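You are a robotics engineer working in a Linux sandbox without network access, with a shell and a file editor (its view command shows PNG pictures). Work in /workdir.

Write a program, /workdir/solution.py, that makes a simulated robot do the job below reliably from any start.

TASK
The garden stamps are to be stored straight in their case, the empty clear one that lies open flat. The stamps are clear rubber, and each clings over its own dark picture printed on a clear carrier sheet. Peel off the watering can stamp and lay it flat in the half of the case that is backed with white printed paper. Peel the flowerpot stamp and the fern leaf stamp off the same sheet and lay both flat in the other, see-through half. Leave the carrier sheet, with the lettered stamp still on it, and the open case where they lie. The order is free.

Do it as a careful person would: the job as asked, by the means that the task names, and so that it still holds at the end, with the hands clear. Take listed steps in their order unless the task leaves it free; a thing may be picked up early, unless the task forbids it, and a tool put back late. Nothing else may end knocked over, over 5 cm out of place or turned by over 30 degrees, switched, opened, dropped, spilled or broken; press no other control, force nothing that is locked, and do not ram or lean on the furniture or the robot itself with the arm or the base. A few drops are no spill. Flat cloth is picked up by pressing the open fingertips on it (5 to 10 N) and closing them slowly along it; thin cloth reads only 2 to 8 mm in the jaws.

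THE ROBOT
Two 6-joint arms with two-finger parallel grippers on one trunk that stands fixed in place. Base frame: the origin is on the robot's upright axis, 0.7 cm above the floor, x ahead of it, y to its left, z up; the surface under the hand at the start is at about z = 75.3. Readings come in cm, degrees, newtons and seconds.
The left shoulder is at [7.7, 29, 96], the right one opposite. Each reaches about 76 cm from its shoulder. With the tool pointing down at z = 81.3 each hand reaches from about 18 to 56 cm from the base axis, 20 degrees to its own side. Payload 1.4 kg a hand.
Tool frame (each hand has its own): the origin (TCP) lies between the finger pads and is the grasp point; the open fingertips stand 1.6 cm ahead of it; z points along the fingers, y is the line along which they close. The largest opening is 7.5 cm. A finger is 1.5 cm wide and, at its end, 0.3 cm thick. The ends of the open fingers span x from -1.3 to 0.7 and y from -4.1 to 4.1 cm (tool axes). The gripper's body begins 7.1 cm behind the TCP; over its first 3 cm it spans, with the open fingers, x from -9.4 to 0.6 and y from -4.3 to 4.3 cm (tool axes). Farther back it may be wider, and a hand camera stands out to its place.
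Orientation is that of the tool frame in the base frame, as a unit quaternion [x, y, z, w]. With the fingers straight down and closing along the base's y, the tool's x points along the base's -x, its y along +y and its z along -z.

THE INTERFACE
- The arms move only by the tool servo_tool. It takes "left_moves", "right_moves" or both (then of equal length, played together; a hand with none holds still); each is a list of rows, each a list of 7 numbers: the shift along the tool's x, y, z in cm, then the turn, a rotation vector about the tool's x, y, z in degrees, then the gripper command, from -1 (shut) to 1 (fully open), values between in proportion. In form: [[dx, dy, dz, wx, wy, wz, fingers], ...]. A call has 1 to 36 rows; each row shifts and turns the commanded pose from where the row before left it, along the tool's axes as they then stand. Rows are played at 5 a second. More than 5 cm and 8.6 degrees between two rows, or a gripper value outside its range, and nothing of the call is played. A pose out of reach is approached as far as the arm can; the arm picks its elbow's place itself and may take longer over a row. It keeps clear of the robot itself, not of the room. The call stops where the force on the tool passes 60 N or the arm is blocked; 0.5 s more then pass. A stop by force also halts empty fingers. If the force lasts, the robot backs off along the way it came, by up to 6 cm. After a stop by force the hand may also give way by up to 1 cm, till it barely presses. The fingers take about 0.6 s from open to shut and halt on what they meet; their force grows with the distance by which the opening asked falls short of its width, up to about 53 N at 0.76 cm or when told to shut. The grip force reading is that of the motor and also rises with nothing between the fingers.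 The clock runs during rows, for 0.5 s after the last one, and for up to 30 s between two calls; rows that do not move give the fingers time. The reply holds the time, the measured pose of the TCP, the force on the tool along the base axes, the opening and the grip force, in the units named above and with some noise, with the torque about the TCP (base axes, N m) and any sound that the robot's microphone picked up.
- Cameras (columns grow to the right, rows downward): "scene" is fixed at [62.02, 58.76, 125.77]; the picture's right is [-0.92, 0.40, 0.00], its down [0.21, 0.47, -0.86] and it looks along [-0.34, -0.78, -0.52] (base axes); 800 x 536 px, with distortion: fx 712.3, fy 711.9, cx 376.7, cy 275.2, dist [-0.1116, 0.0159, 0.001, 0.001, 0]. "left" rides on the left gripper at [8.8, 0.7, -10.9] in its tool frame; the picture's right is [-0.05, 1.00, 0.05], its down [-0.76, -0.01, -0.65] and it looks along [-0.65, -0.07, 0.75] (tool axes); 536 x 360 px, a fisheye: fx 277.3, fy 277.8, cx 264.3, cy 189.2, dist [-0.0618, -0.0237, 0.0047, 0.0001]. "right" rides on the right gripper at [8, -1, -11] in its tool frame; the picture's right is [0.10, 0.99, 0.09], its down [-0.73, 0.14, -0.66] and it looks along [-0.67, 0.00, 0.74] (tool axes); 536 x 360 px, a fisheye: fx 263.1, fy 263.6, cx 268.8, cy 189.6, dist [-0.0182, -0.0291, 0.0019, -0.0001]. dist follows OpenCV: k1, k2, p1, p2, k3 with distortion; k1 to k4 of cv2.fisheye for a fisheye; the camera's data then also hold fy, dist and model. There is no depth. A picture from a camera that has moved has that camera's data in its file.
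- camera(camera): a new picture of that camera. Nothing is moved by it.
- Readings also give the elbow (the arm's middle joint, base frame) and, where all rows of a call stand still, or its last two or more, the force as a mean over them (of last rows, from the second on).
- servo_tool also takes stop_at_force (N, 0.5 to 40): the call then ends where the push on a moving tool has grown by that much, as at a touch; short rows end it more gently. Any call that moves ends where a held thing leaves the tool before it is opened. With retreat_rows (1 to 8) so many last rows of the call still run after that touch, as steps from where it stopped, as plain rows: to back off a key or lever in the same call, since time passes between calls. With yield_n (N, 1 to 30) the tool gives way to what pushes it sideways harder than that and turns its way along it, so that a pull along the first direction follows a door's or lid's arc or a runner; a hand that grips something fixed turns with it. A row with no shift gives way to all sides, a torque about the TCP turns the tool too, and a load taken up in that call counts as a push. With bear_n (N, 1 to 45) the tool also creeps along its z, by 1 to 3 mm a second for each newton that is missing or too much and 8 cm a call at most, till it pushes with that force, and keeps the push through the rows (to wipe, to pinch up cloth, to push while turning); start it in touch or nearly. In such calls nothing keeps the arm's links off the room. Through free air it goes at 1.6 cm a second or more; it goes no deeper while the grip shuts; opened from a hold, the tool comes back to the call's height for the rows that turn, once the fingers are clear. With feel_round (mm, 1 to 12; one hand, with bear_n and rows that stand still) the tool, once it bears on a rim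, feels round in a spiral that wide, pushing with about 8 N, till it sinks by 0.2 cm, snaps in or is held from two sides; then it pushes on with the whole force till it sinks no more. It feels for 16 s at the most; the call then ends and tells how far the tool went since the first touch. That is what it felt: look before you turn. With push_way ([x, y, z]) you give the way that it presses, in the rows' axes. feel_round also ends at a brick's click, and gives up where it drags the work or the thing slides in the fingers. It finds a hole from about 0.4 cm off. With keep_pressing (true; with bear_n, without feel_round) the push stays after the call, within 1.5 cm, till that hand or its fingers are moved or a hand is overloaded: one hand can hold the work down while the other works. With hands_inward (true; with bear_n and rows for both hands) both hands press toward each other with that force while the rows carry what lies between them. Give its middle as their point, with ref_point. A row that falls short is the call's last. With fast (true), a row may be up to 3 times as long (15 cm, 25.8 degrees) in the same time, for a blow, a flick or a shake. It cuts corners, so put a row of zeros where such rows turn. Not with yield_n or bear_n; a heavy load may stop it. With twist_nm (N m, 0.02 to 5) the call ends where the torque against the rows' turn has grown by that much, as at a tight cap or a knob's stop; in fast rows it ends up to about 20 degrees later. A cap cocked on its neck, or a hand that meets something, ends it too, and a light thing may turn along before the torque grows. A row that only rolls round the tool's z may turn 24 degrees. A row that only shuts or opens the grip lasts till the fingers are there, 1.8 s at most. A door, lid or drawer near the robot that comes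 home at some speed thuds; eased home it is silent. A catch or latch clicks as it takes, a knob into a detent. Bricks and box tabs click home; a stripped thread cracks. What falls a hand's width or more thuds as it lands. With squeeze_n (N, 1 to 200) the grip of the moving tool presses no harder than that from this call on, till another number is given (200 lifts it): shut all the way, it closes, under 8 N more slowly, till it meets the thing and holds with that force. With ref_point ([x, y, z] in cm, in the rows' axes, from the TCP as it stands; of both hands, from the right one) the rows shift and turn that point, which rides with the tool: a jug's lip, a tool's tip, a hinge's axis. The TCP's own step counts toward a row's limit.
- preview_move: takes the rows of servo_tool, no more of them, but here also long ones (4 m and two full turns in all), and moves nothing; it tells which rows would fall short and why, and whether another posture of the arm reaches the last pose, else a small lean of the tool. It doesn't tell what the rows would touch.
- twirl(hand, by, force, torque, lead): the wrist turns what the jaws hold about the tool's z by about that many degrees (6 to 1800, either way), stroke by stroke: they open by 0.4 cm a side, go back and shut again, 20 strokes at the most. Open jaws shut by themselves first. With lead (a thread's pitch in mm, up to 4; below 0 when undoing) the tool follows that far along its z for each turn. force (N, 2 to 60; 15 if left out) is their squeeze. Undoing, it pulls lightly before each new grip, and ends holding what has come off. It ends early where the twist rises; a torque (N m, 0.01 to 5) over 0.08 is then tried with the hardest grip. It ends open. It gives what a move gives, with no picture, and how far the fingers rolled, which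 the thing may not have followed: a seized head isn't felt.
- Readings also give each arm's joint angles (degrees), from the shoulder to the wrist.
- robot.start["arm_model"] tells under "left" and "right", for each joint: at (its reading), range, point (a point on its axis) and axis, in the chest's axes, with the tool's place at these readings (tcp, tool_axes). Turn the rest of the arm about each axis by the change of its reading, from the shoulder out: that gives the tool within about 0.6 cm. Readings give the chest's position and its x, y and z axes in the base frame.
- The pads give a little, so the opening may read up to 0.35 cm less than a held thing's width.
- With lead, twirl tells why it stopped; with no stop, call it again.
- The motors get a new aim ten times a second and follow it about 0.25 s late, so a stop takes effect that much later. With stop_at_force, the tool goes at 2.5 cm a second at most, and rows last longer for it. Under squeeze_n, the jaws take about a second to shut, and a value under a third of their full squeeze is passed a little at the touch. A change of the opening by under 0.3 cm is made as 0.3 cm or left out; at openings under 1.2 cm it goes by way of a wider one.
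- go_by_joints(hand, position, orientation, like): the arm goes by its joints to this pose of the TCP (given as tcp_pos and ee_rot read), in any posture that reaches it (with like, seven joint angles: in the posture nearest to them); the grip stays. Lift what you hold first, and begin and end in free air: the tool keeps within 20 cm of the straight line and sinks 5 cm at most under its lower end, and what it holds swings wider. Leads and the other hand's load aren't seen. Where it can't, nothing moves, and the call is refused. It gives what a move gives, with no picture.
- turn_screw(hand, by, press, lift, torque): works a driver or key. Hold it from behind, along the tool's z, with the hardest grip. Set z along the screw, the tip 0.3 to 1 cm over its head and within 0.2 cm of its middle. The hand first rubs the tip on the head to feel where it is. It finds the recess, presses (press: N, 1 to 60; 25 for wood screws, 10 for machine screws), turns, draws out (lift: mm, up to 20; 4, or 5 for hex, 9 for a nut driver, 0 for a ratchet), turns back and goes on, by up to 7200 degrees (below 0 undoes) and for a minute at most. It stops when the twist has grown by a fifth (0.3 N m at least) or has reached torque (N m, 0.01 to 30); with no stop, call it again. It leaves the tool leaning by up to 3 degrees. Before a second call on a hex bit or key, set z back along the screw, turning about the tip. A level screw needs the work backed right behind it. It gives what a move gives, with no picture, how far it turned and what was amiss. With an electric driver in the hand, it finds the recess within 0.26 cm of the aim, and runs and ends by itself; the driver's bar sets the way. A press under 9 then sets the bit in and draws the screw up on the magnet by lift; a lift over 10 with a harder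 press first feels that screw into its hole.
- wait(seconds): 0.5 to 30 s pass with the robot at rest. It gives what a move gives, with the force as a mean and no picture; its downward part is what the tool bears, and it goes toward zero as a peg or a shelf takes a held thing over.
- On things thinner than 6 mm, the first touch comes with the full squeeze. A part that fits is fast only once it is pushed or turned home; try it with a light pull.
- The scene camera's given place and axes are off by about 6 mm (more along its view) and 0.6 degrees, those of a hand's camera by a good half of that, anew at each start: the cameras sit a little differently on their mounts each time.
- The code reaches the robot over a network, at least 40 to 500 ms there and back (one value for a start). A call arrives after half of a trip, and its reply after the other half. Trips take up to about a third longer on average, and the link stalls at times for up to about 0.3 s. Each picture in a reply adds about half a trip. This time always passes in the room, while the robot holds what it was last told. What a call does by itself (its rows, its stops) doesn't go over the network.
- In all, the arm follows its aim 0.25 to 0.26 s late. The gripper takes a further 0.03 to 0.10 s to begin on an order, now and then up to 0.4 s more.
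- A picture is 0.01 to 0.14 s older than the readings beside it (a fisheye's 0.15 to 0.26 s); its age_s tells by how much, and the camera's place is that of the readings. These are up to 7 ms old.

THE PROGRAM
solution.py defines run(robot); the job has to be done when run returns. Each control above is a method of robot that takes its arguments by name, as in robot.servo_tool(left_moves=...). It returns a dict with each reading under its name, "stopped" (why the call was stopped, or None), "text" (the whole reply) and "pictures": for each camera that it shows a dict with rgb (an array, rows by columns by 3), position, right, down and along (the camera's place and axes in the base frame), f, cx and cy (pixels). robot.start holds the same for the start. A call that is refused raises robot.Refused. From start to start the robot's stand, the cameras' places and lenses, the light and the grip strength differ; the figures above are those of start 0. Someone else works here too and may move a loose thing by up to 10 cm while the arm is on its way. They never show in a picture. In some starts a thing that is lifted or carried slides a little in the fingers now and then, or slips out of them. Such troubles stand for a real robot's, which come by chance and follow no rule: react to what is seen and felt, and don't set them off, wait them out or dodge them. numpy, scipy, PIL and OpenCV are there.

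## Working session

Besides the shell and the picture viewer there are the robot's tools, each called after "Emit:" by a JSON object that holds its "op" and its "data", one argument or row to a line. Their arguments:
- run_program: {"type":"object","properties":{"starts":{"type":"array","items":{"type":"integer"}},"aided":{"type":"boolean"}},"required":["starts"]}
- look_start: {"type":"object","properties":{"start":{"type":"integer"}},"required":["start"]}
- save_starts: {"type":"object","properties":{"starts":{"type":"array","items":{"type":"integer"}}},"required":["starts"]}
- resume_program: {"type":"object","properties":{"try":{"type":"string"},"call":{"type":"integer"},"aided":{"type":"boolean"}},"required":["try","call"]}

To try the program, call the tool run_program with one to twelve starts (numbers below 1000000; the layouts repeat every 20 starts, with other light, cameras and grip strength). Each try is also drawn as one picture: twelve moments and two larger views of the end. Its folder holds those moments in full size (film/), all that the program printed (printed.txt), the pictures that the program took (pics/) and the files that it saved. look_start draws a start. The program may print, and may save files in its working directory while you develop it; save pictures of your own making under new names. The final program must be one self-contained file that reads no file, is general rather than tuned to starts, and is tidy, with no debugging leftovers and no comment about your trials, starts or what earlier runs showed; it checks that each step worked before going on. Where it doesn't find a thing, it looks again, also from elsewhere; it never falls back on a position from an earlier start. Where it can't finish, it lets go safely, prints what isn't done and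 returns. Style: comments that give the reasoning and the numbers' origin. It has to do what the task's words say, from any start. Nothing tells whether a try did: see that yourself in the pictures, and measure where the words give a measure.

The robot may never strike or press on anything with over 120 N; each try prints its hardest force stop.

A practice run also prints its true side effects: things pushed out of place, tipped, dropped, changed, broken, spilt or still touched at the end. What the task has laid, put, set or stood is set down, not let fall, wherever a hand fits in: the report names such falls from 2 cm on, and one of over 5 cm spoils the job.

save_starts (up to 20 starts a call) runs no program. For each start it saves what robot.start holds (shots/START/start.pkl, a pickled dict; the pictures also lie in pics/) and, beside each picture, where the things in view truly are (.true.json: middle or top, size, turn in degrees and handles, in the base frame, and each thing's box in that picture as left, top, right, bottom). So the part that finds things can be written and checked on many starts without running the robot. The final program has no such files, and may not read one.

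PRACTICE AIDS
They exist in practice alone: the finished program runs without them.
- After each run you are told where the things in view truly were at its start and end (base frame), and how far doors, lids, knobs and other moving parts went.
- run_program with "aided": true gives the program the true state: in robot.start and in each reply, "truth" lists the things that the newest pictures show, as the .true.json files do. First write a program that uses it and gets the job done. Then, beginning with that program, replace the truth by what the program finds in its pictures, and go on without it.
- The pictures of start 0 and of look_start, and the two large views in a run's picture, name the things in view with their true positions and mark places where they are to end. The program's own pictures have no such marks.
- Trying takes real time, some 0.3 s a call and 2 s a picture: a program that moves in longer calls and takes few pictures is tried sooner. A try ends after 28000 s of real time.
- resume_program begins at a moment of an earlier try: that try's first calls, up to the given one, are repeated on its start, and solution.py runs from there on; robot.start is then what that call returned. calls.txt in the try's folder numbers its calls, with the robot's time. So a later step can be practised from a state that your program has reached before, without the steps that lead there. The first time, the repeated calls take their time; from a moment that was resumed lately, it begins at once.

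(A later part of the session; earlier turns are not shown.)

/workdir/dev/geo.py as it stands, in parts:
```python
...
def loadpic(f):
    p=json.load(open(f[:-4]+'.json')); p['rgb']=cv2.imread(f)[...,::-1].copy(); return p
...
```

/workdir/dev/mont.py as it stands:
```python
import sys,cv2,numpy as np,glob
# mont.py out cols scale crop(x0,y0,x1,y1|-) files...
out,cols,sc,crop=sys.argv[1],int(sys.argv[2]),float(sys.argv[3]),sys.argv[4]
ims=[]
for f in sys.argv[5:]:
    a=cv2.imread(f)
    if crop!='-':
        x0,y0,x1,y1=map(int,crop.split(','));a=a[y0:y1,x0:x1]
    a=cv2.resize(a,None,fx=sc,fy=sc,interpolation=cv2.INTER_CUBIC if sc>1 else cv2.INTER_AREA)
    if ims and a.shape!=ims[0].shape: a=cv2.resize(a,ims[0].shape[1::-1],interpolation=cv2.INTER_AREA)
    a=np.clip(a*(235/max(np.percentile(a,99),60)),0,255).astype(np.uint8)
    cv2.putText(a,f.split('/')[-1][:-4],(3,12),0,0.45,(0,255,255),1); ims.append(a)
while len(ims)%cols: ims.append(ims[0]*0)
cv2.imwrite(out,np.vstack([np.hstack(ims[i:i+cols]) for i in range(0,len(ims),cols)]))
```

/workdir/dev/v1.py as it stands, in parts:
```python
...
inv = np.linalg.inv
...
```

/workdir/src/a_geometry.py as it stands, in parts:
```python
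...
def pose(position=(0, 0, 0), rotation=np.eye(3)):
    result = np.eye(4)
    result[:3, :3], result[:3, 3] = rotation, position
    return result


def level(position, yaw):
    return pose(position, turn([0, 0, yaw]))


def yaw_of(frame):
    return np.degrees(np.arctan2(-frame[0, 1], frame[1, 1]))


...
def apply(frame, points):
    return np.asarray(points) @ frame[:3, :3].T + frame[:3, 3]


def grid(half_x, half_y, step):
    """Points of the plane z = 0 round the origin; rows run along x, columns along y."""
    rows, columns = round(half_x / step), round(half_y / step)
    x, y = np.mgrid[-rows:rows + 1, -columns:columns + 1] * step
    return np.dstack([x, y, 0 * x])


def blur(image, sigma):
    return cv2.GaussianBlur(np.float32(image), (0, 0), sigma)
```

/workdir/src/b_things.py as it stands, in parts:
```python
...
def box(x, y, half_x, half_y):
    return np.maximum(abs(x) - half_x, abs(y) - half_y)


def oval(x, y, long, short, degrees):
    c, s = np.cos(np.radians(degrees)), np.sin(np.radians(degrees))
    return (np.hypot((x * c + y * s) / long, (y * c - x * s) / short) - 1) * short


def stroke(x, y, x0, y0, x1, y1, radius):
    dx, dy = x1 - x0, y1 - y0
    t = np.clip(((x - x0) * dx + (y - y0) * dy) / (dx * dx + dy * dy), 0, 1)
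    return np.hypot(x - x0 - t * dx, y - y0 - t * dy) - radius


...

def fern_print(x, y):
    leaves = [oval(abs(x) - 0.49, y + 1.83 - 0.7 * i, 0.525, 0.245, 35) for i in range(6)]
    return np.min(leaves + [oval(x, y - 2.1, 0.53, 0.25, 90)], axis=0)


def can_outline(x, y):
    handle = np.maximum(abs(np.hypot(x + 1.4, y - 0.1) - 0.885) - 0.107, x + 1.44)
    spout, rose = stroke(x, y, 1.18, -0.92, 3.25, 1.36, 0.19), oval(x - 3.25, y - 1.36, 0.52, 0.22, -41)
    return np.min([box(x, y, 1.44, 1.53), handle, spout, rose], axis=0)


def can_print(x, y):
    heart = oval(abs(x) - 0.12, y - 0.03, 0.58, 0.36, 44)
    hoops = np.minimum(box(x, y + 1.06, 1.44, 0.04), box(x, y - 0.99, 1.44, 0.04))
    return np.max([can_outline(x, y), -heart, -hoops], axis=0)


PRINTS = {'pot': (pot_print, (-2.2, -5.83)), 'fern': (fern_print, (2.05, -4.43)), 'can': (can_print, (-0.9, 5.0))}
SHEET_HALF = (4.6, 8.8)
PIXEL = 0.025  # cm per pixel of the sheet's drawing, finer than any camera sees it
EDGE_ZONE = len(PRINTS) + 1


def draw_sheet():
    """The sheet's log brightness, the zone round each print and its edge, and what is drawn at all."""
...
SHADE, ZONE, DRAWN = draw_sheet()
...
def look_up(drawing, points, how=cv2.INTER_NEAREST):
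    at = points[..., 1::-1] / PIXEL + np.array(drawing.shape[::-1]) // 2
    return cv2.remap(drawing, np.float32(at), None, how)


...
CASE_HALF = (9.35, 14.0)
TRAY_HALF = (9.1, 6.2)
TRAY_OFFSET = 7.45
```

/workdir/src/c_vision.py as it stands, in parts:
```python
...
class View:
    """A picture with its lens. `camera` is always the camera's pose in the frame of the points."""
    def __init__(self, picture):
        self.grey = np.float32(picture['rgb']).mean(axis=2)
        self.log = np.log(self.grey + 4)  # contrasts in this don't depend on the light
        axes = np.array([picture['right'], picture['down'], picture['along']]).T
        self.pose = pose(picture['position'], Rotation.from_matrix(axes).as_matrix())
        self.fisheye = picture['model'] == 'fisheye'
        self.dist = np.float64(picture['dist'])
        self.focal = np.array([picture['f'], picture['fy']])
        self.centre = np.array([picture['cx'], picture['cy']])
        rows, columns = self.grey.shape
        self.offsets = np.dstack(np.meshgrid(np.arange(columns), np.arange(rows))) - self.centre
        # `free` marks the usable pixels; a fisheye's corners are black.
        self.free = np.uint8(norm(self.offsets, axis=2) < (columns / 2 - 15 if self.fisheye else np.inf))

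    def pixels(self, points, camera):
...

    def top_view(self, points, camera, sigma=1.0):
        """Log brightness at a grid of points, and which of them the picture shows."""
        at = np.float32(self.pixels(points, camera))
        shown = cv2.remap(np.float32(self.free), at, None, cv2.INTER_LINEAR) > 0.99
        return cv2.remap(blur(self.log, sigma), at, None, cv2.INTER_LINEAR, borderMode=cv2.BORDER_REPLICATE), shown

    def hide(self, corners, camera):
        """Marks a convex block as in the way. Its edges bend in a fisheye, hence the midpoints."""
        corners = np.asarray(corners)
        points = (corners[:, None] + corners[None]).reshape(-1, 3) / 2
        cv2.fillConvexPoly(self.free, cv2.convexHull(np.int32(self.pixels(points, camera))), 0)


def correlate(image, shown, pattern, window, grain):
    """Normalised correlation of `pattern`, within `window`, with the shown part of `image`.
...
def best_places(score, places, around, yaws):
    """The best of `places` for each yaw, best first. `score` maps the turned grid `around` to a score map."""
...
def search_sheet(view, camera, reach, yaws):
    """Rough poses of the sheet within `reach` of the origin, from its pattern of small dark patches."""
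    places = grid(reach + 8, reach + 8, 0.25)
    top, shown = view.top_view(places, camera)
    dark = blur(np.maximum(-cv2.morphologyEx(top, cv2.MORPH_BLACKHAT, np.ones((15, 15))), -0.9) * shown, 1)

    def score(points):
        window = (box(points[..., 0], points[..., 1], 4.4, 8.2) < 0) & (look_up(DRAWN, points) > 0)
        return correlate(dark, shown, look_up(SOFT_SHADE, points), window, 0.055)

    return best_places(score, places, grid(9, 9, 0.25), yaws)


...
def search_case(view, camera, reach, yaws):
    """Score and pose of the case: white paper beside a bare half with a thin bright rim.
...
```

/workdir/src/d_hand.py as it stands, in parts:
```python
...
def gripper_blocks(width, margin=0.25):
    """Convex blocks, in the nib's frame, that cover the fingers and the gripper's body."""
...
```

```bash
cd /workdir
for s in 8 7 2; do grep attempt runs/017_start$s/say.txt | sed -n 4,11p | cut -d' ' -f1,4-12; echo; done; awk '$1>=88 && $1<=96 || $1>=134 && $1<=141' runs/017_start9/say.txt | cut -d' ' -f1,4-13
```

```text
16 47.18,-3.69,73.52 a-0.0,20.1,0.4 e1.9,1.3,2.2 F-2,-2,5 w5.49,11 fern(2.0,-4.4) y0 t0 z0.0-0.3
17 47.17,-3.69,73.51 a-0.2,20.1,0.4 e1.9,1.3,2.2 F-2,-2,5 w5.45,25 fern(2.0,-4.4) y0 t0 z0.0-0.3
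18 47.20,-3.59,73.60 a-0.4,20.0,0.9 e0.8,0.1,1.1 F-2,-2,3 w5.45,25 fern(2.0,-4.4) y0 t0 z0.0-0.3
19 47.25,-3.60,73.61 a-0.7,19.9,1.1 e0.8,-0.1,1.0 F2,1,4 w5.43,24 fern(2.0,-4.4) y0 t0 z0.0-0.3
20 47.32,-3.69,73.62 a-0.9,19.9,1.2 e0.8,-0.5,0.9 F2,-0,4 w5.42,24 fern(2.0,-4.4) y0 t0 z0.0-0.3
21 47.29,-3.59,73.64 a-1.1,19.7,1.6 e0.7,-0.6,0.9 F4,1,4 w5.4,23 fern(2.0,-4.4) y0 t0 z0.0-0.3
22 47.57,-3.59,73.80 a-1.6,20.0,2.4 e0.0,0.0,0.0 F-0,-0,-0 w4.54,0 fern(0.9,-3.9) y19 t0 z0.0-0.3
23 47.21,-3.68,73.79 a-0.6,19.6,1.4 e0.0,0.0,0.0 F1,1,0 w4.54,0 fern(0.9,-3.9) y19 t0 z0.0-0.3

17 51.66,-12.51,76.51 a0.5,19.5,0.2 e1.6,0.8,2.1 F-4,-1,6 w5.51,17 fern(2.0,-4.4) y0 t0 z0.0-0.3
18 51.67,-12.51,76.52 a0.4,19.5,0.2 e1.6,0.8,2.1 F0,0,6 w5.48,23 fern(2.0,-4.4) y0 t0 z0.0-0.3
19 51.70,-12.45,76.59 a0.5,19.5,0.5 e0.8,-0.0,1.1 F5,1,2 w5.48,24 fern(2.0,-4.4) y0 t0 z0.0-0.3
20 51.69,-12.44,76.55 a0.4,19.4,0.7 e0.7,-0.2,1.0 F-4,-2,3 w5.48,24 fern(2.0,-4.4) y0 t0 z0.0-0.3
21 51.71,-12.47,76.57 a0.4,19.4,0.9 e0.7,-0.5,1.0 F2,1,3 w5.48,24 fern(2.0,-4.4) y0 t0 z0.0-0.3
22 51.69,-12.44,76.57 a0.3,19.2,1.1 e0.6,-0.7,0.9 F1,1,2 w5.48,22 fern(2.0,-4.4) y0 t0 z0.0-0.3
23 51.71,-12.43,76.59 a0.2,19.0,2.2 e0.5,-1.0,0.9 F-3,-0,4 w5.13,1 fern(2.1,-4.5) y0 t1 z0.0-1.2
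24 51.74,-12.43,76.67 a0.3,18.9,2.5 e0.0,0.0,0.0 F1,1,0 w4.67,0 fern(2.1,-4.5) y0 t2 z0.1-1.7

19 65.41,-0.79,76.18 a4.9,48.3,0.2 e3.3,1.8,5.0 F-4,-4,7 w5.51,12 fern(2.0,-4.4) y0 t0 z0.0-0.3
20 65.43,-0.79,76.21 a4.8,48.4,0.2 e3.4,1.8,5.1 F0,-0,6 w5.51,22 fern(2.0,-4.4) y0 t0 z0.0-0.3
21 65.45,-0.62,76.30 a4.9,48.7,0.6 e1.6,0.5,2.6 F-6,-4,6 w5.51,22 fern(2.0,-4.4) y0 t0 z0.0-0.3
22 65.50,-0.65,76.34 a4.7,48.9,0.8 e1.6,0.3,2.5 F5,4,4 w5.51,22 fern(2.0,-4.4) y0 t0 z0.0-0.3
23 65.54,-0.65,76.39 a4.4,49.5,1.4 e1.6,0.1,2.5 F7,5,3 w5.51,22 fern(2.0,-4.4) y0 t0 z0.0-0.3
24 65.58,-0.62,76.40 a4.1,49.6,2.0 e1.5,-0.1,2.4 F5,3,3 w5.48,22 fern(2.0,-4.4) y0 t0 z0.0-0.3
25 66.03,-0.25,76.74 a3.4,51.1,4.3 e0.0,0.0,0.0 F0,-1,0 w4.72,0 fern(2.1,-3.6) y3 t1 z0.0-0.3
26 65.47,-0.77,77.24 a4.8,48.3,1.0 e0.1,0.1,0.7 F3,1,1 w4.72,0 fern(2.1,-3.6) y3 t1 z0.0-0.3

88 61.77,2.87,75.88 a4.3,44.5,0.4 e0.3,0.3,1.3 F0,0,2 w6.62,0 fern(2.0,-4.4) y0 t0 z0.0-0.3 sh-0.3,-0.3,0.0
89 61.56,2.63,75.00 a4.2,43.9,-0.1 e0.2,0.1,0.8 F2,2,1 w6.62,0 fern(2.0,-4.4) y0 t0 z0.0-0.3 sh-0.3,-0.3,0.0
90 61.57,2.82,74.98 a4.3,44.1,0.1 e0.2,0.3,1.2 F-2,-2,2 w6.62,0 fern(2.0,-4.4) y0 t0 z0.0-0.3 sh-0.3,-0.3,0.0
91 61.43,2.86,74.74 a4.4,43.7,0.2 e3.0,1.8,4.5 F-0,0,5 w6.62,0 fern(2.1,-4.4) y0 t0 z0.0-0.3 sh-0.3,-0.3,0.0
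92 61.43,2.90,74.77 a4.5,43.7,0.2 e3.0,1.9,4.6 F4,4,6 w5.66,2 fern(2.1,-4.4) y0 t0 z0.0-0.3 sh-0.3,-0.3,0.0
93 61.35,3.01,74.80 a4.5,43.7,0.1 e3.0,2.0,4.6 F3,2,5 w5.51,13 fern(2.1,-4.4) y0 t0 z0.0-0.3 sh-0.3,-0.4,0.0
94 61.42,2.92,74.76 a4.5,43.7,0.2 e3.0,1.9,4.6 F1,1,6 w5.48,25 fern(2.1,-4.4) y0 t0 z0.0-0.3 sh-0.3,-0.4,0.0
95 61.36,2.85,74.89 a4.4,43.3,-0.1 e1.6,1.4,2.8 F-0,-1,3 w5.48,25 fern(2.1,-4.4) y0 t0 z0.0-0.4 sh-0.4,-0.4,0.0
96 61.30,2.70,74.85 a4.5,42.6,-0.7 e1.6,1.5,2.9 F-10,-7,3 w5.48,24 fern(2.0,-4.4) y0 t0 z0.0-0.4 sh-0.5,-0.5,0.0
134 61.53,2.95,74.75 a4.6,42.6,0.3 e2.9,1.8,4.5 F3,3,6 w5.51,15 fern(2.1,-4.3) y0 t0 z0.0-0.3 sh-0.2,-1.3,0.0
135 61.53,2.93,74.76 a4.6,42.6,0.3 e2.9,1.8,4.5 F-3,-3,5 w5.48,25 fern(2.1,-4.3) y0 t0 z0.0-0.3 sh-0.2,-1.3,0.0
136 61.49,3.07,75.05 a4.5,42.8,0.9 e0.2,-0.5,0.7 F8,6,2 w5.48,25 fern(2.1,-4.3) y0 t0 z0.0-0.4 sh-0.3,-1.3,0.0
137 61.57,2.72,74.93 a4.4,43.4,0.2 e0.7,0.9,1.4 F-2,-0,4 w5.48,26 fern(2.1,-4.3) y0 t0 z0.0-0.3 sh-0.3,-1.3,0.0
138 61.45,3.15,74.99 a4.4,43.5,1.0 e0.1,-0.6,0.5 F-4,-3,1 w5.48,25 fern(2.0,-4.4) y0 t0 z0.0-0.4 sh-0.3,-1.2,0.0
139 61.53,2.73,74.98 a4.2,43.8,0.3 e0.8,1.2,1.5 F3,4,1 w5.48,25 fern(1.9,-4.4) y0 t0 z0.0-0.3 sh-0.3,-1.3,0.0
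140 61.37,3.22,74.99 a4.3,43.7,1.3 e-0.1,-0.7,0.4 F-11,-8,3 w5.48,24 fern(2.0,-4.3) y0 t0 z0.0-0.4 sh-0.3,-1.2,0.0
141 61.60,3.14,75.18 a4.1,44.1,1.4 e0.0,0.0,0.0 F0,-0,0 w4.55,1 fern(2.1,-4.4) y1 t1 z0.2-1.8 sh-0.3,-1.1,0.0
```

```bash
cd /workdir && python3 - <<'E'
import pickle
for s in (8,7,9,2):
    L=pickle.load(open(f'runs/017_start{s}/log.pkl','rb'))
    print(s,' '.join(f"{e['n']}{e['side'][0]}:{e['subject'][0]}{'' if 'match' not in e else round(e['match'],2)}" for e in L))
E
P=runs/017_start7/pics; ls $P | grep scene.png; python3 dev/mont.py dev/m.png 3 0.95 - runs/017_start8/pics/027_right.png $P/026_right.png $P/028_right.png $P/043_right.png $P/045_right.png $P/165_right.png $P/258_left.png $P/277_left.png $P/279_left.png
```

```text
8 3r:f0.96 5r:f0.93 27r:f0.94 47r:f0.94 66r:p0.92 89r:p0.91 122r:p0.92 145r:p0.91 169l:p0.94 171l:c0.94 194l:c0.93 217l:c0.94 239l:c0.93
7 3r:f0.93 5r:f0.94 26r:f0.95 28r:f 43r:f 45r:f 47r:p0.94 70r:p0.93 94r:p0.93 118r:p0.93 146r:p0.95 148r:p 163r:p 165r:p 168l:p0.96 170l:c0.95 192l:c0.94 214l:c0.95 238l:c0.94 258l:c0.96 260l:c 277l:c 279l:c
9 3r:f0.95 5r:f0.89 53r:f0.9 103r:f0.88 143r:f0.93 145r:f 160r:f 162r:f 164r:p0.93 186r:p0.91 208r:p0.92 223r:p0.92 225r:p 241r:p 243r:p 246l:p0.96 248l:c0.95 272l:c0.93 294l:c0.93 316l:c0.93 344l:c0.95 346l:c 362l:c 364l:c
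2 3r:f0.95 5r:f0.72 30r:f0.77 49r:f0.68 77r:p0.78 93r:p0.84 95r:p 112r:p 114r:p 117l:p0.96 119l:c0.93 143l:c0.93 164l:c0.93 186l:c0.92
000_scene.png
036_scene.png
180_scene.png
302_scene.png
323_scene.png[ WARN:0@0.008] global loadsave.cpp:275 findDecoder imread_('runs/017_start8/pics/027_right.png'): can't open/read file: check file path/integrity
Traceback (most recent call last):
  File "/workdir/dev/mont.py", line 9, in <module>
    a=cv2.resize(a,None,fx=sc,fy=sc,interpolation=cv2.INTER_CUBIC if sc>1 else cv2.INTER_AREA)
cv2.error: OpenCV(4.12.0) /io/opencv/modules/imgproc/src/resize.cpp:4208: error: (-215:Assertion failed) !ssize.empty() in function 'resize'
```

View /workdir/dev/m.png

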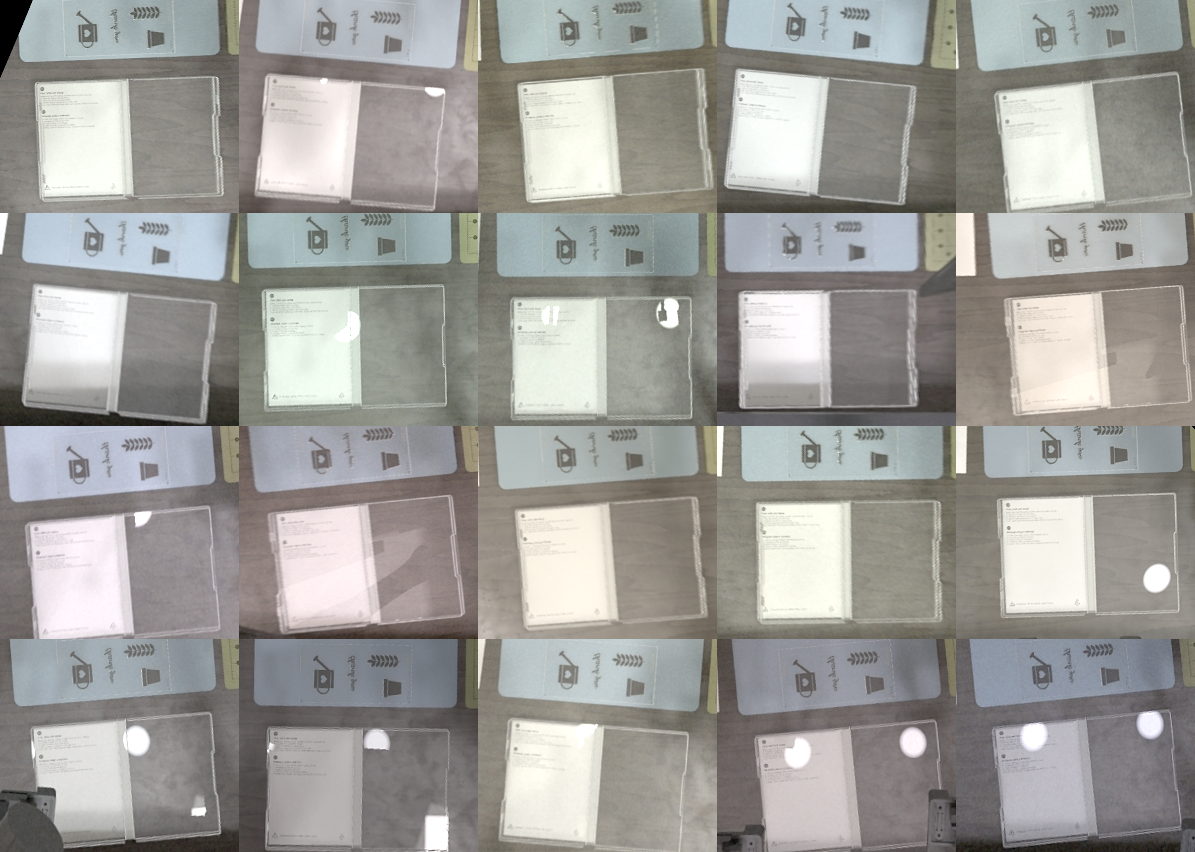

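```bash
cd /workdir && cat > dev/lg.py <<'E'
import sys,glob,pickle,os; sys.path.insert(0,'/workdir/dev')
import geo
for _f in sorted(glob.glob('/workdir/src/*.py')): exec(open(_f).read())
def load(run):
    L=pickle.load(open(f'/workdir/runs/{run}/log.pkl','rb'))
    F=sorted((f for f in glob.glob(f'/workdir/runs/{run}/pics/*.png') if '/000_' not in f and 'scene' not in f),key=lambda f:int(os.path.basename(f).split('_')[0]))
    for e,f in zip(L,F): e['file']=f; e['run']=run
    return {e['n']:e for e in L if 'file' in e}
def view(e):
    v=View(geo.loadpic(e['file']))
    for b in gripper_blocks(e['width']): v.hide(b,e['mount'])
    return v
def mont(ims,cols,out='/workdir/dev/m.png'):
    ims=[np.uint8(np.clip(i,0,255)) for i in ims]; ims=[np.dstack([i]*3) if i.ndim==2 else i for i in ims]
    ims+=[0*ims[0]]*(-len(ims)%cols)
    cv2.imwrite(out,np.vstack([np.hstack(ims[i:i+cols]) for i in range(0,len(ims),cols)]))
def show(items,cols=3,crop=np.s_[20:280,70:470],scale=1):
    ims=[]
    for r,n in items:
        a=cv2.imread(load(r)[n]['file'])[crop].astype('f4'); a=(a/np.percentile(a,99.5))**.7*255
        ims.append(cv2.resize(a,None,fx=scale,fy=scale,interpolation=cv2.INTER_CUBIC if scale>1 else cv2.INTER_AREA))
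    mont(ims,cols)
NM = {'sheet': 'watering can stamp sheet', 'pot': 'flowerpot stamp', 'fern': 'fern stamp', 'can': 'watering can stamp', 'case': 'garden stamp case'}
E
python3 - <<'E'
import sys; sys.path.insert(0,'/workdir/dev')
from lg import *
a,b,c,d=['017_start%d'%s for s in (8,7,9,2)]
show([(a,27),(d,30),(c,223),(b,26),(b,28),(b,43),(b,45),(b,165),(b,258),(b,277),(b,279),(c,364)])
E
```

```text
(no output)
```

View /workdir/dev/m.png

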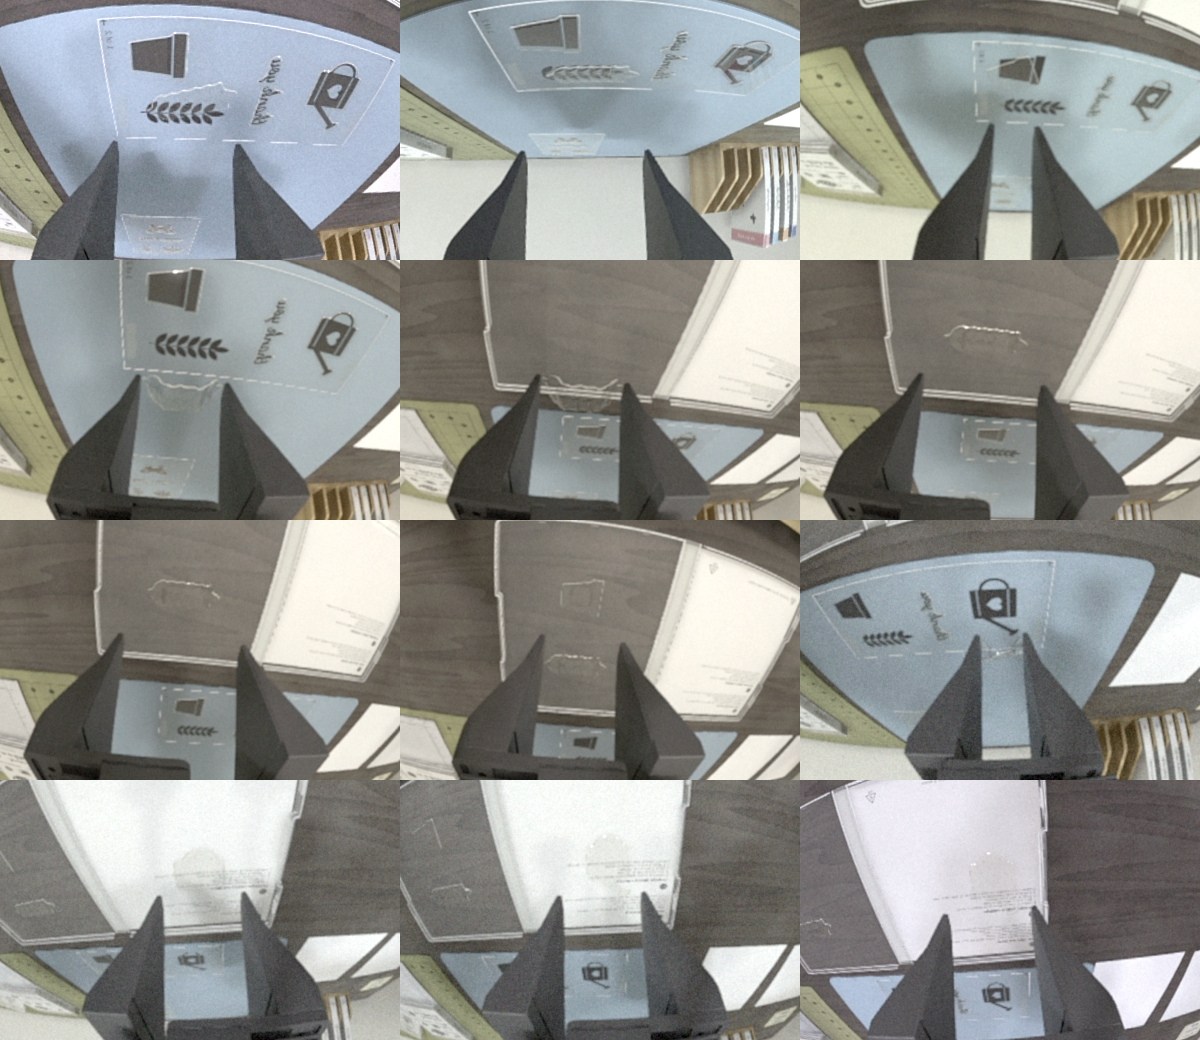

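```bash
cd /workdir && python3 - <<'E'
import sys; sys.path.insert(0,'/workdir/dev')
from lg import *
a,b,c,d=['017_start%d'%s for s in (8,7,9,2)]
rows=[[],[],[]]
for r,n,name in [(a,27,'fern'),(d,30,'fern'),(c,223,'pot'),(a,171,'can'),(b,45,'fern'),(b,165,'pot'),(b,279,'can'),(c,364,'can'),(d,114,'pot'),(c,162,'fern')]:
    e=load(r)[n]; v=view(e); T=e['truth']; sh=T[NM['sheet']]; S=level(sh['centre'],sh['yaw'])
    cam=e['cam'] if 'cam' in e else inv(e['sheet'])@e['nib']@e['mount']
    p=apply(inv(S),T[NM[name]]['centre']); p[2]=.2
    at=np.float32(v.pixels(grid(4.7,4.7,.04)+p,cam))
    rgb=np.log(np.float32(geo.loadpic(e['file'])['rgb'])+4)
    f=lambda im:cv2.remap(np.float32(im),at,None,cv2.INTER_LINEAR)[::-1,::-1]
    l=f(v.log); ch=f(blur(rgb[...,0]-rgb[...,2],1.5))
    rows[0].append(128+(l-np.median(l))*500); rows[1].append(100+(ch-np.median(ch))*2000)
mont(rows[0][:5]+rows[1][:5]+rows[0][5:]+rows[1][5:],5)
E
```

```text
(no output)
```

View /workdir/dev/m.png

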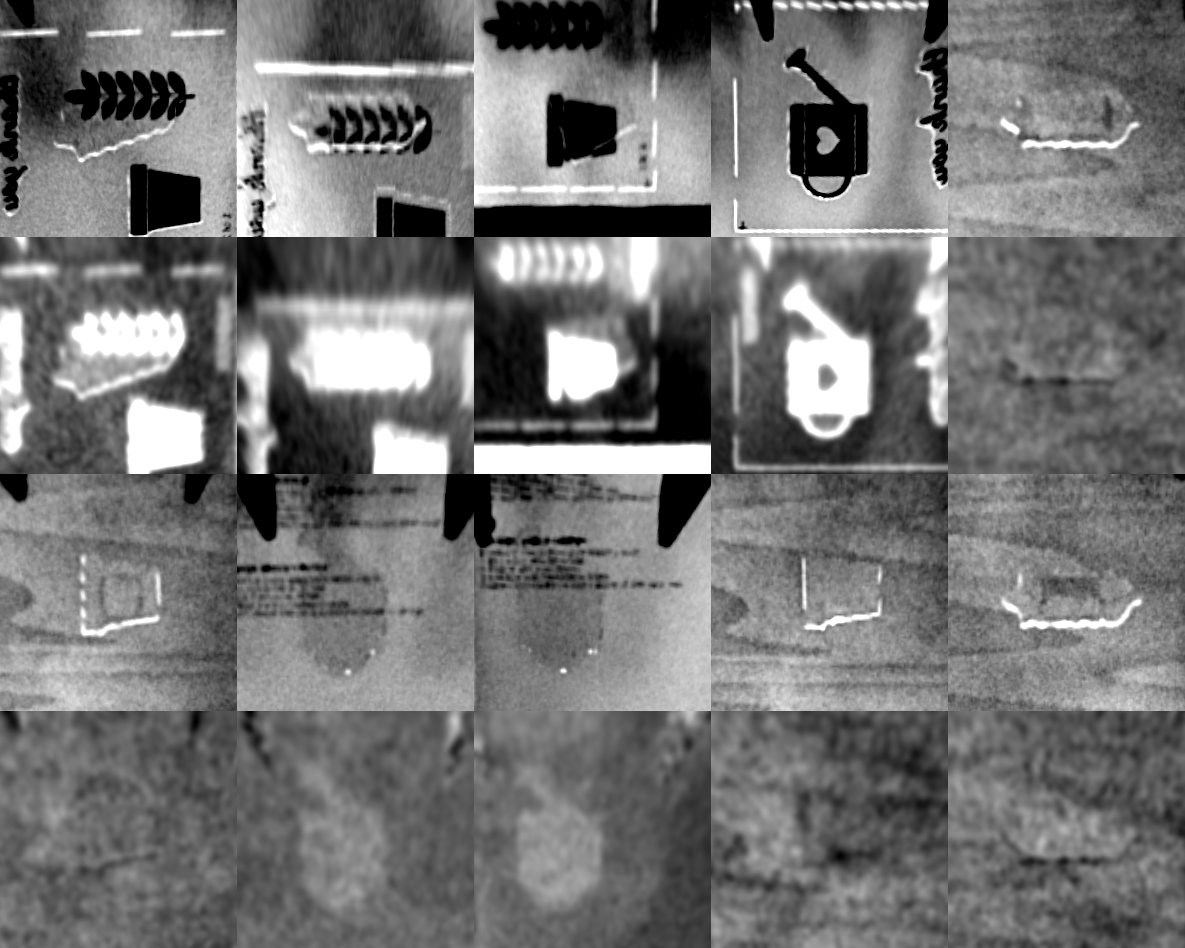

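```bash
cd /workdir && ls src dev | tr '\n' ' '
ls runs | tail -5
```

```text
dev: base.py cams.py e1.py e2.py e3.py fing.py fx.pkl geo.py h1.py hook.py kin.py lay.py lg.py m.png m2.png mont.py ref0.npy ref1.npy ref2.npy t1.pkl t1.py t2.py t3.py t4.py t5.py t6.py t7.py t8.py t9.py tpl0.py tpl1.py tpl2.py v1.py x1.py  src: a_geometry.py b_things.py c_vision.py d_hand.py 016_start9
017_start2
017_start7
017_start8
017_start9
```

```bash
cd /workdir && python3 - <<'E'
import sys; sys.path.insert(0,'/workdir/dev')
from lg import *
for s in (8,7,9,2):
    L=load('017_start%d'%s); out={k:'' for k in PRINTS}
    for n,e in L.items():
        if 'cam' not in e: continue
        v=view(e); T=e['truth']; sh=T[NM['sheet']]; S=level(sh['centre'],sh['yaw'])
        for name,(shape,place) in PRINTS.items():
            g=grid(3.5,3.5,.05); d=shape(g[...,0],g[...,1]); top,shown=v.top_view(g+[*place,0],e['cam'],.5)
            ink=(d<-.15)&shown; ring=(d>.4)&(d<.8)&shown
            p=apply(inv(S),T[NM[name]]['centre'])[:2]-place-(np.array([.6,0]) if name=='can' else 0)
            c=np.median(top[ring])-np.median(top[ink]) if ink.sum()>50 else 0
            out[name]+=f" {'*' if e['subject']==name else ''}{c*100:.0f}"+('' if norm(p)<.3 else 'l' if norm(p)<3 and T[NM[name]]['centre'][2]<sh['centre'][2]+.6 else 'B')
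    for k in out: print(s,k[:3],out[k])
E
awk '$1>=219 && $1<=224' runs/017_start9/say.txt | cut -c1-200
```

```text
8 pot  96 91 92 93 *86 *88 *87 *85 *99 85 85 84 81
8 fer  *96 *91 *100l *103l 75l 72l 82l 68l 96l 82l 82l 82l 75l
8 can  97 93 92 92 81 81 80 78 86 *84 *82 *83 *81
7 pot  72 79 76 *73 *72 *72 *71 *108B *111B 106B 108B 107B 105B 106B
7 fer  *70 *77 *107B 94B 92B 91B 87B 66B 91B 88B 88B 80B 77B 85B
7 can  97 103 103 91 90 91 89 91 93 *94 *95 *90 *91 *118B
9 pot  77 66 72 65 77 *79 *76 *82 *84l *97l 99l 93l 91l 90l 93l
9 fer  *51 *49 *60 *54 *94 79B 75B 83B 87B 86B 114B 109B 101B 103B 105B
9 can  84 83 81 84 83 79 76 82 82 96 *95 *86 *88 *81 *120B
2 pot  67 38 48 30 *31 *56B *114B 104B 110B 103B 103B
2 fer  *46 *17 *29l *4l 11l 4l 58l 66l 74l 61l 62l
2 can  70 82 72 67 64 58 82 *76 *81 *76 *68
219 r attempt 56.28,1.04,74.76 a3.8,26.7,0.1 e1.0,0.1,1.5 F-9,-7,4 w3.0,24 pot(-2.2,-5.8) y0 t0 z0.0-0.4 sh-0.5,-1.0,0.0
220 r attempt 56.24,1.22,74.77 a3.5,26.3,0.7 e0.8,-0.0,1.4 F-8,-6,3 w3.0,24 pot(-2.2,-5.7) y0 t0 z0.0-0.4 sh-0.5,-0.9,0.0
221 r attempt 56.46,1.37,74.96 a2.9,26.6,1.6 e0.0,0.0,0.0 F-1,-0,1 w2.11,2 pot(-1.9,-6.4) y2 t5 z0.0-1.2 sh-0.3,-0.1,0.0 stopped in row 2 (right hand): the held thing left the tool; the commanded pose
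222 r attempt 56.76,1.25,79.48 a4.2,28.0,0.9 e-0.0,0.2,0.1 F-4,-4,-1 w2.07,0 pot(-1.9,-6.3) y20 t0 z0.0-0.3 sh-0.3,-0.1,0.0
224 r attempt 38.61,-2.62,78.42 a5.0,25.1,-0.1 e-0.1,-0.0,-0.5 F4,2,-1 w2.07,0 pot(-1.9,-6.3) y20 t0 z0.0-0.3 sh-0.3,-0.1,0.0
```

```bash
cd /workdir && python3 - <<'E'
import re
s=open('src/b_things.py').read()
a=s.index('def fern_print'); b=s.index('SHEET_HALF =')
s=s[:a]+'''def fern_print(x, y):
    leaves = [oval(abs(x) - 0.49, y + 1.83 - 0.7 * i, 0.525, 0.245, 35) for i in range(6)]
    return np.min(leaves + [oval(x, y - 2.1, 0.53, 0.25, 90), box(x, y + 2.3, 0.04, 0.3)], axis=0)


def fern_outline(x, y):
    return np.minimum(fern_print(x, y), box(x, y, 0.85, 1.85))


def can_outline(x, y):
    spout, rose = stroke(x, y, 1.18, -0.92, 3.25, 1.36, 0.19), oval(x - 3.25, y - 1.36, 0.52, 0.22, -41)
    return np.min([box(x, y, 1.44, 1.53), np.hypot(x + 1.4, y - 0.1) - 0.99, spout, rose], axis=0)


def can_print(x, y):
    heart = oval(abs(x) - 0.12, y - 0.03, 0.58, 0.36, 44)
    hoops = np.minimum(box(x, y + 1.06, 1.44, 0.04), box(x, y - 0.99, 1.44, 0.04))
    inside_handle = np.maximum(np.hypot(x + 1.4, y - 0.1) - 0.78, x + 1.44)
    return np.max([can_outline(x, y), -heart, -hoops, -inside_handle], axis=0)


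PRINTS = {'pot': (pot_print, (-2.2, -5.83)), 'fern': (fern_print, (2.05, -4.43)), 'can': (can_print, (-0.9, 5.0))}
OUTLINES = {'pot': pot_print, 'fern': fern_outline, 'can': can_outline}
'''+s[b:]
open('src/b_things.py','w').write(s)
s=open('src/c_vision.py').read()
s=s.replace('''        self.grey = np.float32(picture['rgb']).mean(axis=2)
        self.log = np.log(self.grey + 4)  # contrasts in this don't depend on the light
''','''        rgb = np.float32(picture['rgb']) + 4
        self.grey = rgb.mean(axis=2)
        # In logarithms, contrasts depend neither on the light's strength nor on its colour.
        self.log, self.warmth = np.log(self.grey), np.log(rgb[..., :2].mean(axis=2) / rgb[..., 2])
''')
s=s.replace('''    def top_view(self, points, camera, sigma=1.0):
        """Log brightness at a grid of points, and which of them the picture shows."""''','''    def top_view(self, image, points, camera):
        """`image` at a grid of points, and which of them the picture shows."""''')
s=s.replace("cv2.remap(blur(self.log, sigma), at","cv2.remap(blur(image, 0.7), at").replace("view.top_view(places, camera)","view.top_view(view.log, places, camera)")
open('src/c_vision.py','w').write(s)
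E
cat > dev/t10.py <<'E'
import sys,time; sys.path.insert(0,'/workdir/dev')
from lg import *
def disc(n): return cv2.getStructuringElement(cv2.MORPH_ELLIPSE,(n,n))
INK=np.uint8(SHADE<-.4)
GAPS=cv2.dilate(cv2.morphologyEx(cv2.morphologyEx(INK,cv2.MORPH_BLACKHAT,disc(25)),cv2.MORPH_OPEN,disc(3)),disc(7))
NEAR=cv2.dilate(INK,disc(21))
def find(v,cam,name,reach,yaws,to_sheet,to_case,dbg=None):
    places=grid(reach+4,reach+4,.08); top,shown=v.top_view(v.log,places,cam); warm=v.top_view(v.warmth,places,cam)[0]
    ray=cam[:3,3]-places; shown&=ray[...,2]>.3*norm(ray,axis=2)
    p=apply(to_sheet,places); q=apply(to_case,places); x,y=p[...,0],p[...,1]
    shown&=(abs(box(x,y,*SHEET_HALF))>.25)&(box(x,y-.6,3.3,1.3)>0)
    shown&=(box(q[...,0],q[...,1],*CASE_HALF)>1)|(box(q[...,0],abs(q[...,1])-TRAY_OFFSET,*TRAY_HALF)<-1)
    lines=blur(np.minimum(cv2.morphologyEx(top,cv2.MORPH_TOPHAT,disc(9)),.15),1)
    a=shown&(look_up(GAPS,p)==0)
    b=shown&(look_up(NEAR,p)==0); warm=warm-np.median(warm[b])
    def parts(points):
        d=OUTLINES[name](points[...,0],points[...,1])-.12
        facing=np.dstack(np.gradient(d,.08))@cam[:2,3]/norm(cam[:2,3])
        pat=np.exp(-(d/.15)**2)*np.clip(.5+1.5*facing,0,1)
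        return correlate(lines,a,pat,d<.8,.008),correlate(warm,b,1.*(d<0),d<.8,.004)
    out=[]
    for f in (lambda p:parts(p)[0],lambda p:parts(p)[1]):
        out.append(best_places(f,places,grid(4.8,4.8,.08),yaws))
    return out
if __name__=='__main__':
  for s,items in {8:[(5,'fern'),(27,'fern'),(66,'fern'),(169,'fern'),(66,'pot'),(171,'can')],2:[(5,'fern'),(30,'fern'),(117,'fern'),(112,'pot'),(114,'pot')],9:[(208,'pot'),(223,'pot'),(246,'pot'),(143,'fern'),(160,'fern'),(162,'fern'),(243,'pot'),(344,'can'),(362,'can'),(364,'can')],7:[(26,'fern'),(43,'fern'),(45,'fern'),(146,'pot'),(163,'pot'),(165,'pot'),(260,'can'),(277,'can'),(279,'can')]}.items():
    L=load('017_start%d'%s)
    for n,name in items:
        e=L[n]; v=view(e); T=e['truth']; sh=T[NM['sheet']]; S=level(sh['centre'],sh['yaw'])
        cam=e['cam'] if 'cam' in e else inv(e['sheet'])@e['nib']@e['mount']
        t=apply(inv(S),T[NM[name]]['centre']); C=inv(S)@level((np.array(T['garden stamp case cover tray']['top'])+T['garden stamp case base tray']['top'])/2,T[NM['case']]['yaw']+90)
        F=pose([*PRINTS[name][1],.2]) if 'cam' in e else pose([*(inv(e['sheet'])@e['nib'])[:2,3],.2])
        o=find(v,inv(F)@cam,name,3,range(-40,41,8),F,inv(C)@F)
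        print(s,n,name,'true',t.round(1),T[NM[name]]['yaw']-sh['yaw'],*[f"| {c[0][0]:.2f} {((F@c[0][1])[:2,3]-t[:2]).round(1)} {yaw_of(c[0][1]):.0f}" for c in o])
E
python3 dev/t10.py
```

```text
8 5 fern true [ 2.  -4.4  0.1] 0.0 | 0.32 [ 0.7 -0.2] -0 | 0.58 [ 6.1 -2.7] -0
8 27 fern true [ 0.9 -3.9  0.2] 19.0 | 0.36 [ 4.4 -1.2] -0 | 0.59 [ 7.1 -3.2] -0
8 66 fern true [ 0.9 -3.9  0.2] 19.0 | 0.44 [ 4.3 -2. ] -0 | 0.59 [-0.3 -0. ] 16
8 169 fern true [ 0.9 -3.9  0.2] 19.0 | 0.28 [ 1.8 -0.9] 8 | 0.60 [-0.2  0. ] 16
8 66 pot true [-2.2 -5.9  0.2] 0.0 | 0.51 [-4.1 -1.2] -16 | 0.54 [-4.6 -5.5] 16
8 171 can true [-0.2  5.   0.2] 0.0 | 0.28 [ 3.2 -3.6] 40 | 0.42 [-0.   6.4] 8
2 5 fern true [ 2.  -4.4  0.1] 0.0 | 0.57 [3.  0.4] -0 | 0.54 [1.7 0.8] -0
2 30 fern true [ 2.1 -3.6  0.2] 3.0 | 0.64 [3.  1.5] -0 | 0.49 [ 1.8 -0.2] -0
2 117 fern true [ 2.1 -3.6  0.2] 2.0 | 0.24 [ 0.5 -0. ] 24 | 0.44 [-0.5  0.8] -16
2 112 pot true [-21.2  -8.    0.3] 0.0 | 0.75 [ 0.3 -0.3] -0 | 0.47 [-0.9  2.1] -16
2 114 pot true [-21.2  -8.    0.3] 0.0 | 0.77 [ 0.1 -0.5] -0 | 0.50 [-0.7  2. ] -24
9 208 pot true [-2.2 -5.8  0.2] 0.0 | 0.44 [-3. -5.] -16 | 0.54 [-4.6 -5.7] 16
9 223 pot true [-1.9 -6.3  0.2] 20.0 | 0.53 [ 0.2 -0.1] 24 | 0.54 [ 4.1 -1.7] 40
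9 246 pot true [-1.9 -6.3  0.2] 20.0 | 0.46 [-3.4 -5.4] -16 | 0.51 [-4.9 -5.2] 16
9 143 fern true [ 2.1 -4.4  5.4] 1.0 | 0.62 [ 3.1 -2. ] -0 | 0.45 [ 1.5 -2. ] -8
9 160 fern true [-14.8  -8.1   0.3] 0.0 | 0.76 [-0.2 -0. ] -0 | 0.61 [-0.   0.1] -0
9 162 fern true [-14.8  -8.1   0.3] 0.0 | 0.79 [-0.2 -0.3] -0 | 0.51 [-0.1 -0.2] -0
9 243 pot true [-1.9 -6.3  0.2] 20.0 | 0.53 [-12.7  -2.5] -16 | 0.42 [-12.5  -2.5] -16
9 344 can true [-1.   4.9  2.8] 0.0 | 0.26 [-4.   0.5] -16 | 0.48 [3.4 3.3] 16
9 362 can true [-15.7   5.9   0.5] 1.0 | 0.31 [-5.1  3.4] 8 | 0.52 [-0.3  1. ] -0
9 364 can true [-15.7   5.9   0.5] 1.0 | 0.28 [-8.3  3.5] 16 | 0.65 [-0.9  1.3] -0
7 26 fern true [ 1.8 -4.7  4. ] 0.0 | 0.48 [5.2 0.5] -0 | 0.45 [5.4 0.3] 40
7 43 fern true [-14.7  -8.    0.2] 0.0 | 0.77 [-0.  -0.2] -0 | 0.42 [ 0.1 -0.2] -0
7 45 fern true [-14.7  -8.    0.2] 0.0 | 0.73 [ 0.  -0.2] -0 | 0.36 [ 0.2 -0.2] -0
7 146 pot true [-3.  -6.1  4.2] 0.0 | 0.58 [-3.  -0.9] -16 | 0.51 [-3.8 -5.1] 16
7 163 pot true [-21.1  -8.4   0.2] 1.0 | 0.78 [-0.  -0.2] -0 | 0.41 [0.2 1.9] 8
7 165 pot true [-21.1  -8.4   0.2] 1.0 | 0.79 [-0.  -0.1] -0 | 0.39 [-0.2  2. ] -16
7 260 can true [-15.6   6.6   3.6] -2.0 | 0.26 [1.6 0.2] -40 | 0.32 [-4.5  6.1] -0
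7 277 can true [-15.7   6.8   0.3] 0.0 | 0.24 [ 1.8 -0.2] 32 | 0.55 [-0.7  0.2] -0
7 279 can true [-15.7   6.8   0.3] 0.0 | 0.23 [-0.5  0.4] 40 | 0.68 [-0.8  0.5] -0
```

```bash
cd /workdir
python3 - <<'E'
import sys; sys.path.insert(0,'/workdir/dev')
from lg import *
for s,items in {7:[28,45,148,165,260,279],9:[145,162,225,346,364],2:[95,114]}.items():
    L=load('017_start%d'%s); o=''
    for n in items:
        e=L[n]; v=view(e); k,d=search_case(v,inv(e['case'])@e['nib']@e['mount'],12,range(-30,31,5))
        o+=f' {n}: {k:.2f} {d[:2,3].round(1)} {yaw_of(d):.0f};'
    o+='\n   scene'
    for f in sorted(glob.glob(f'runs/017_start{s}/pics/*scene.png')):
        v=View(geo.loadpic(f)); k,d=search_case(v,inv(e['case'])@v.pose,12,range(-30,31,5)); o+=f' {k:.2f} {d[:2,3].round(1)} {yaw_of(d):.0f};'
    print(s,o)
E
```

```text
7  28: 0.64 [0. 0.] -0; 45: 0.70 [0.3 0. ] -0; 148: 0.75 [ 0.3 -0.3] -0; 165: 0.73 [ 0.6 -0.3] -0; 260: 0.66 [ 0.6 -0.6] -0; 279: 0.77 [0. 0.] -0;
   scene 0.72 [0. 0.] -0; 0.60 [0.  0.3] -0; 0.75 [0. 0.] -0; 0.50 [0. 0.] -0; 0.78 [0. 0.] -0;
9  145: 0.59 [0.3 1.5] -0; 162: 0.65 [0.3 1.2] -0; 225: 0.75 [0.3 0.3] -0; 346: 0.65 [ 0.6 -2.7] 5; 364: 0.71 [ 0.9 -1.5] -0;
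   scene 0.81 [0. 0.] -0; 0.41 [19.5 -3.6] -5; 0.38 [ 7.5 -0.3] -5; 0.81 [0. 0.] -0; 0.78 [1.2 0.3] -5;
2  95: 0.77 [-0.6  0.3] -0; 114: 0.75 [-0.6  0. ] -0;
   scene 0.83 [0. 0.] -0; 0.80 [-0.3  0. ] -0; 0.82 [-0.3  0. ] -0;
```

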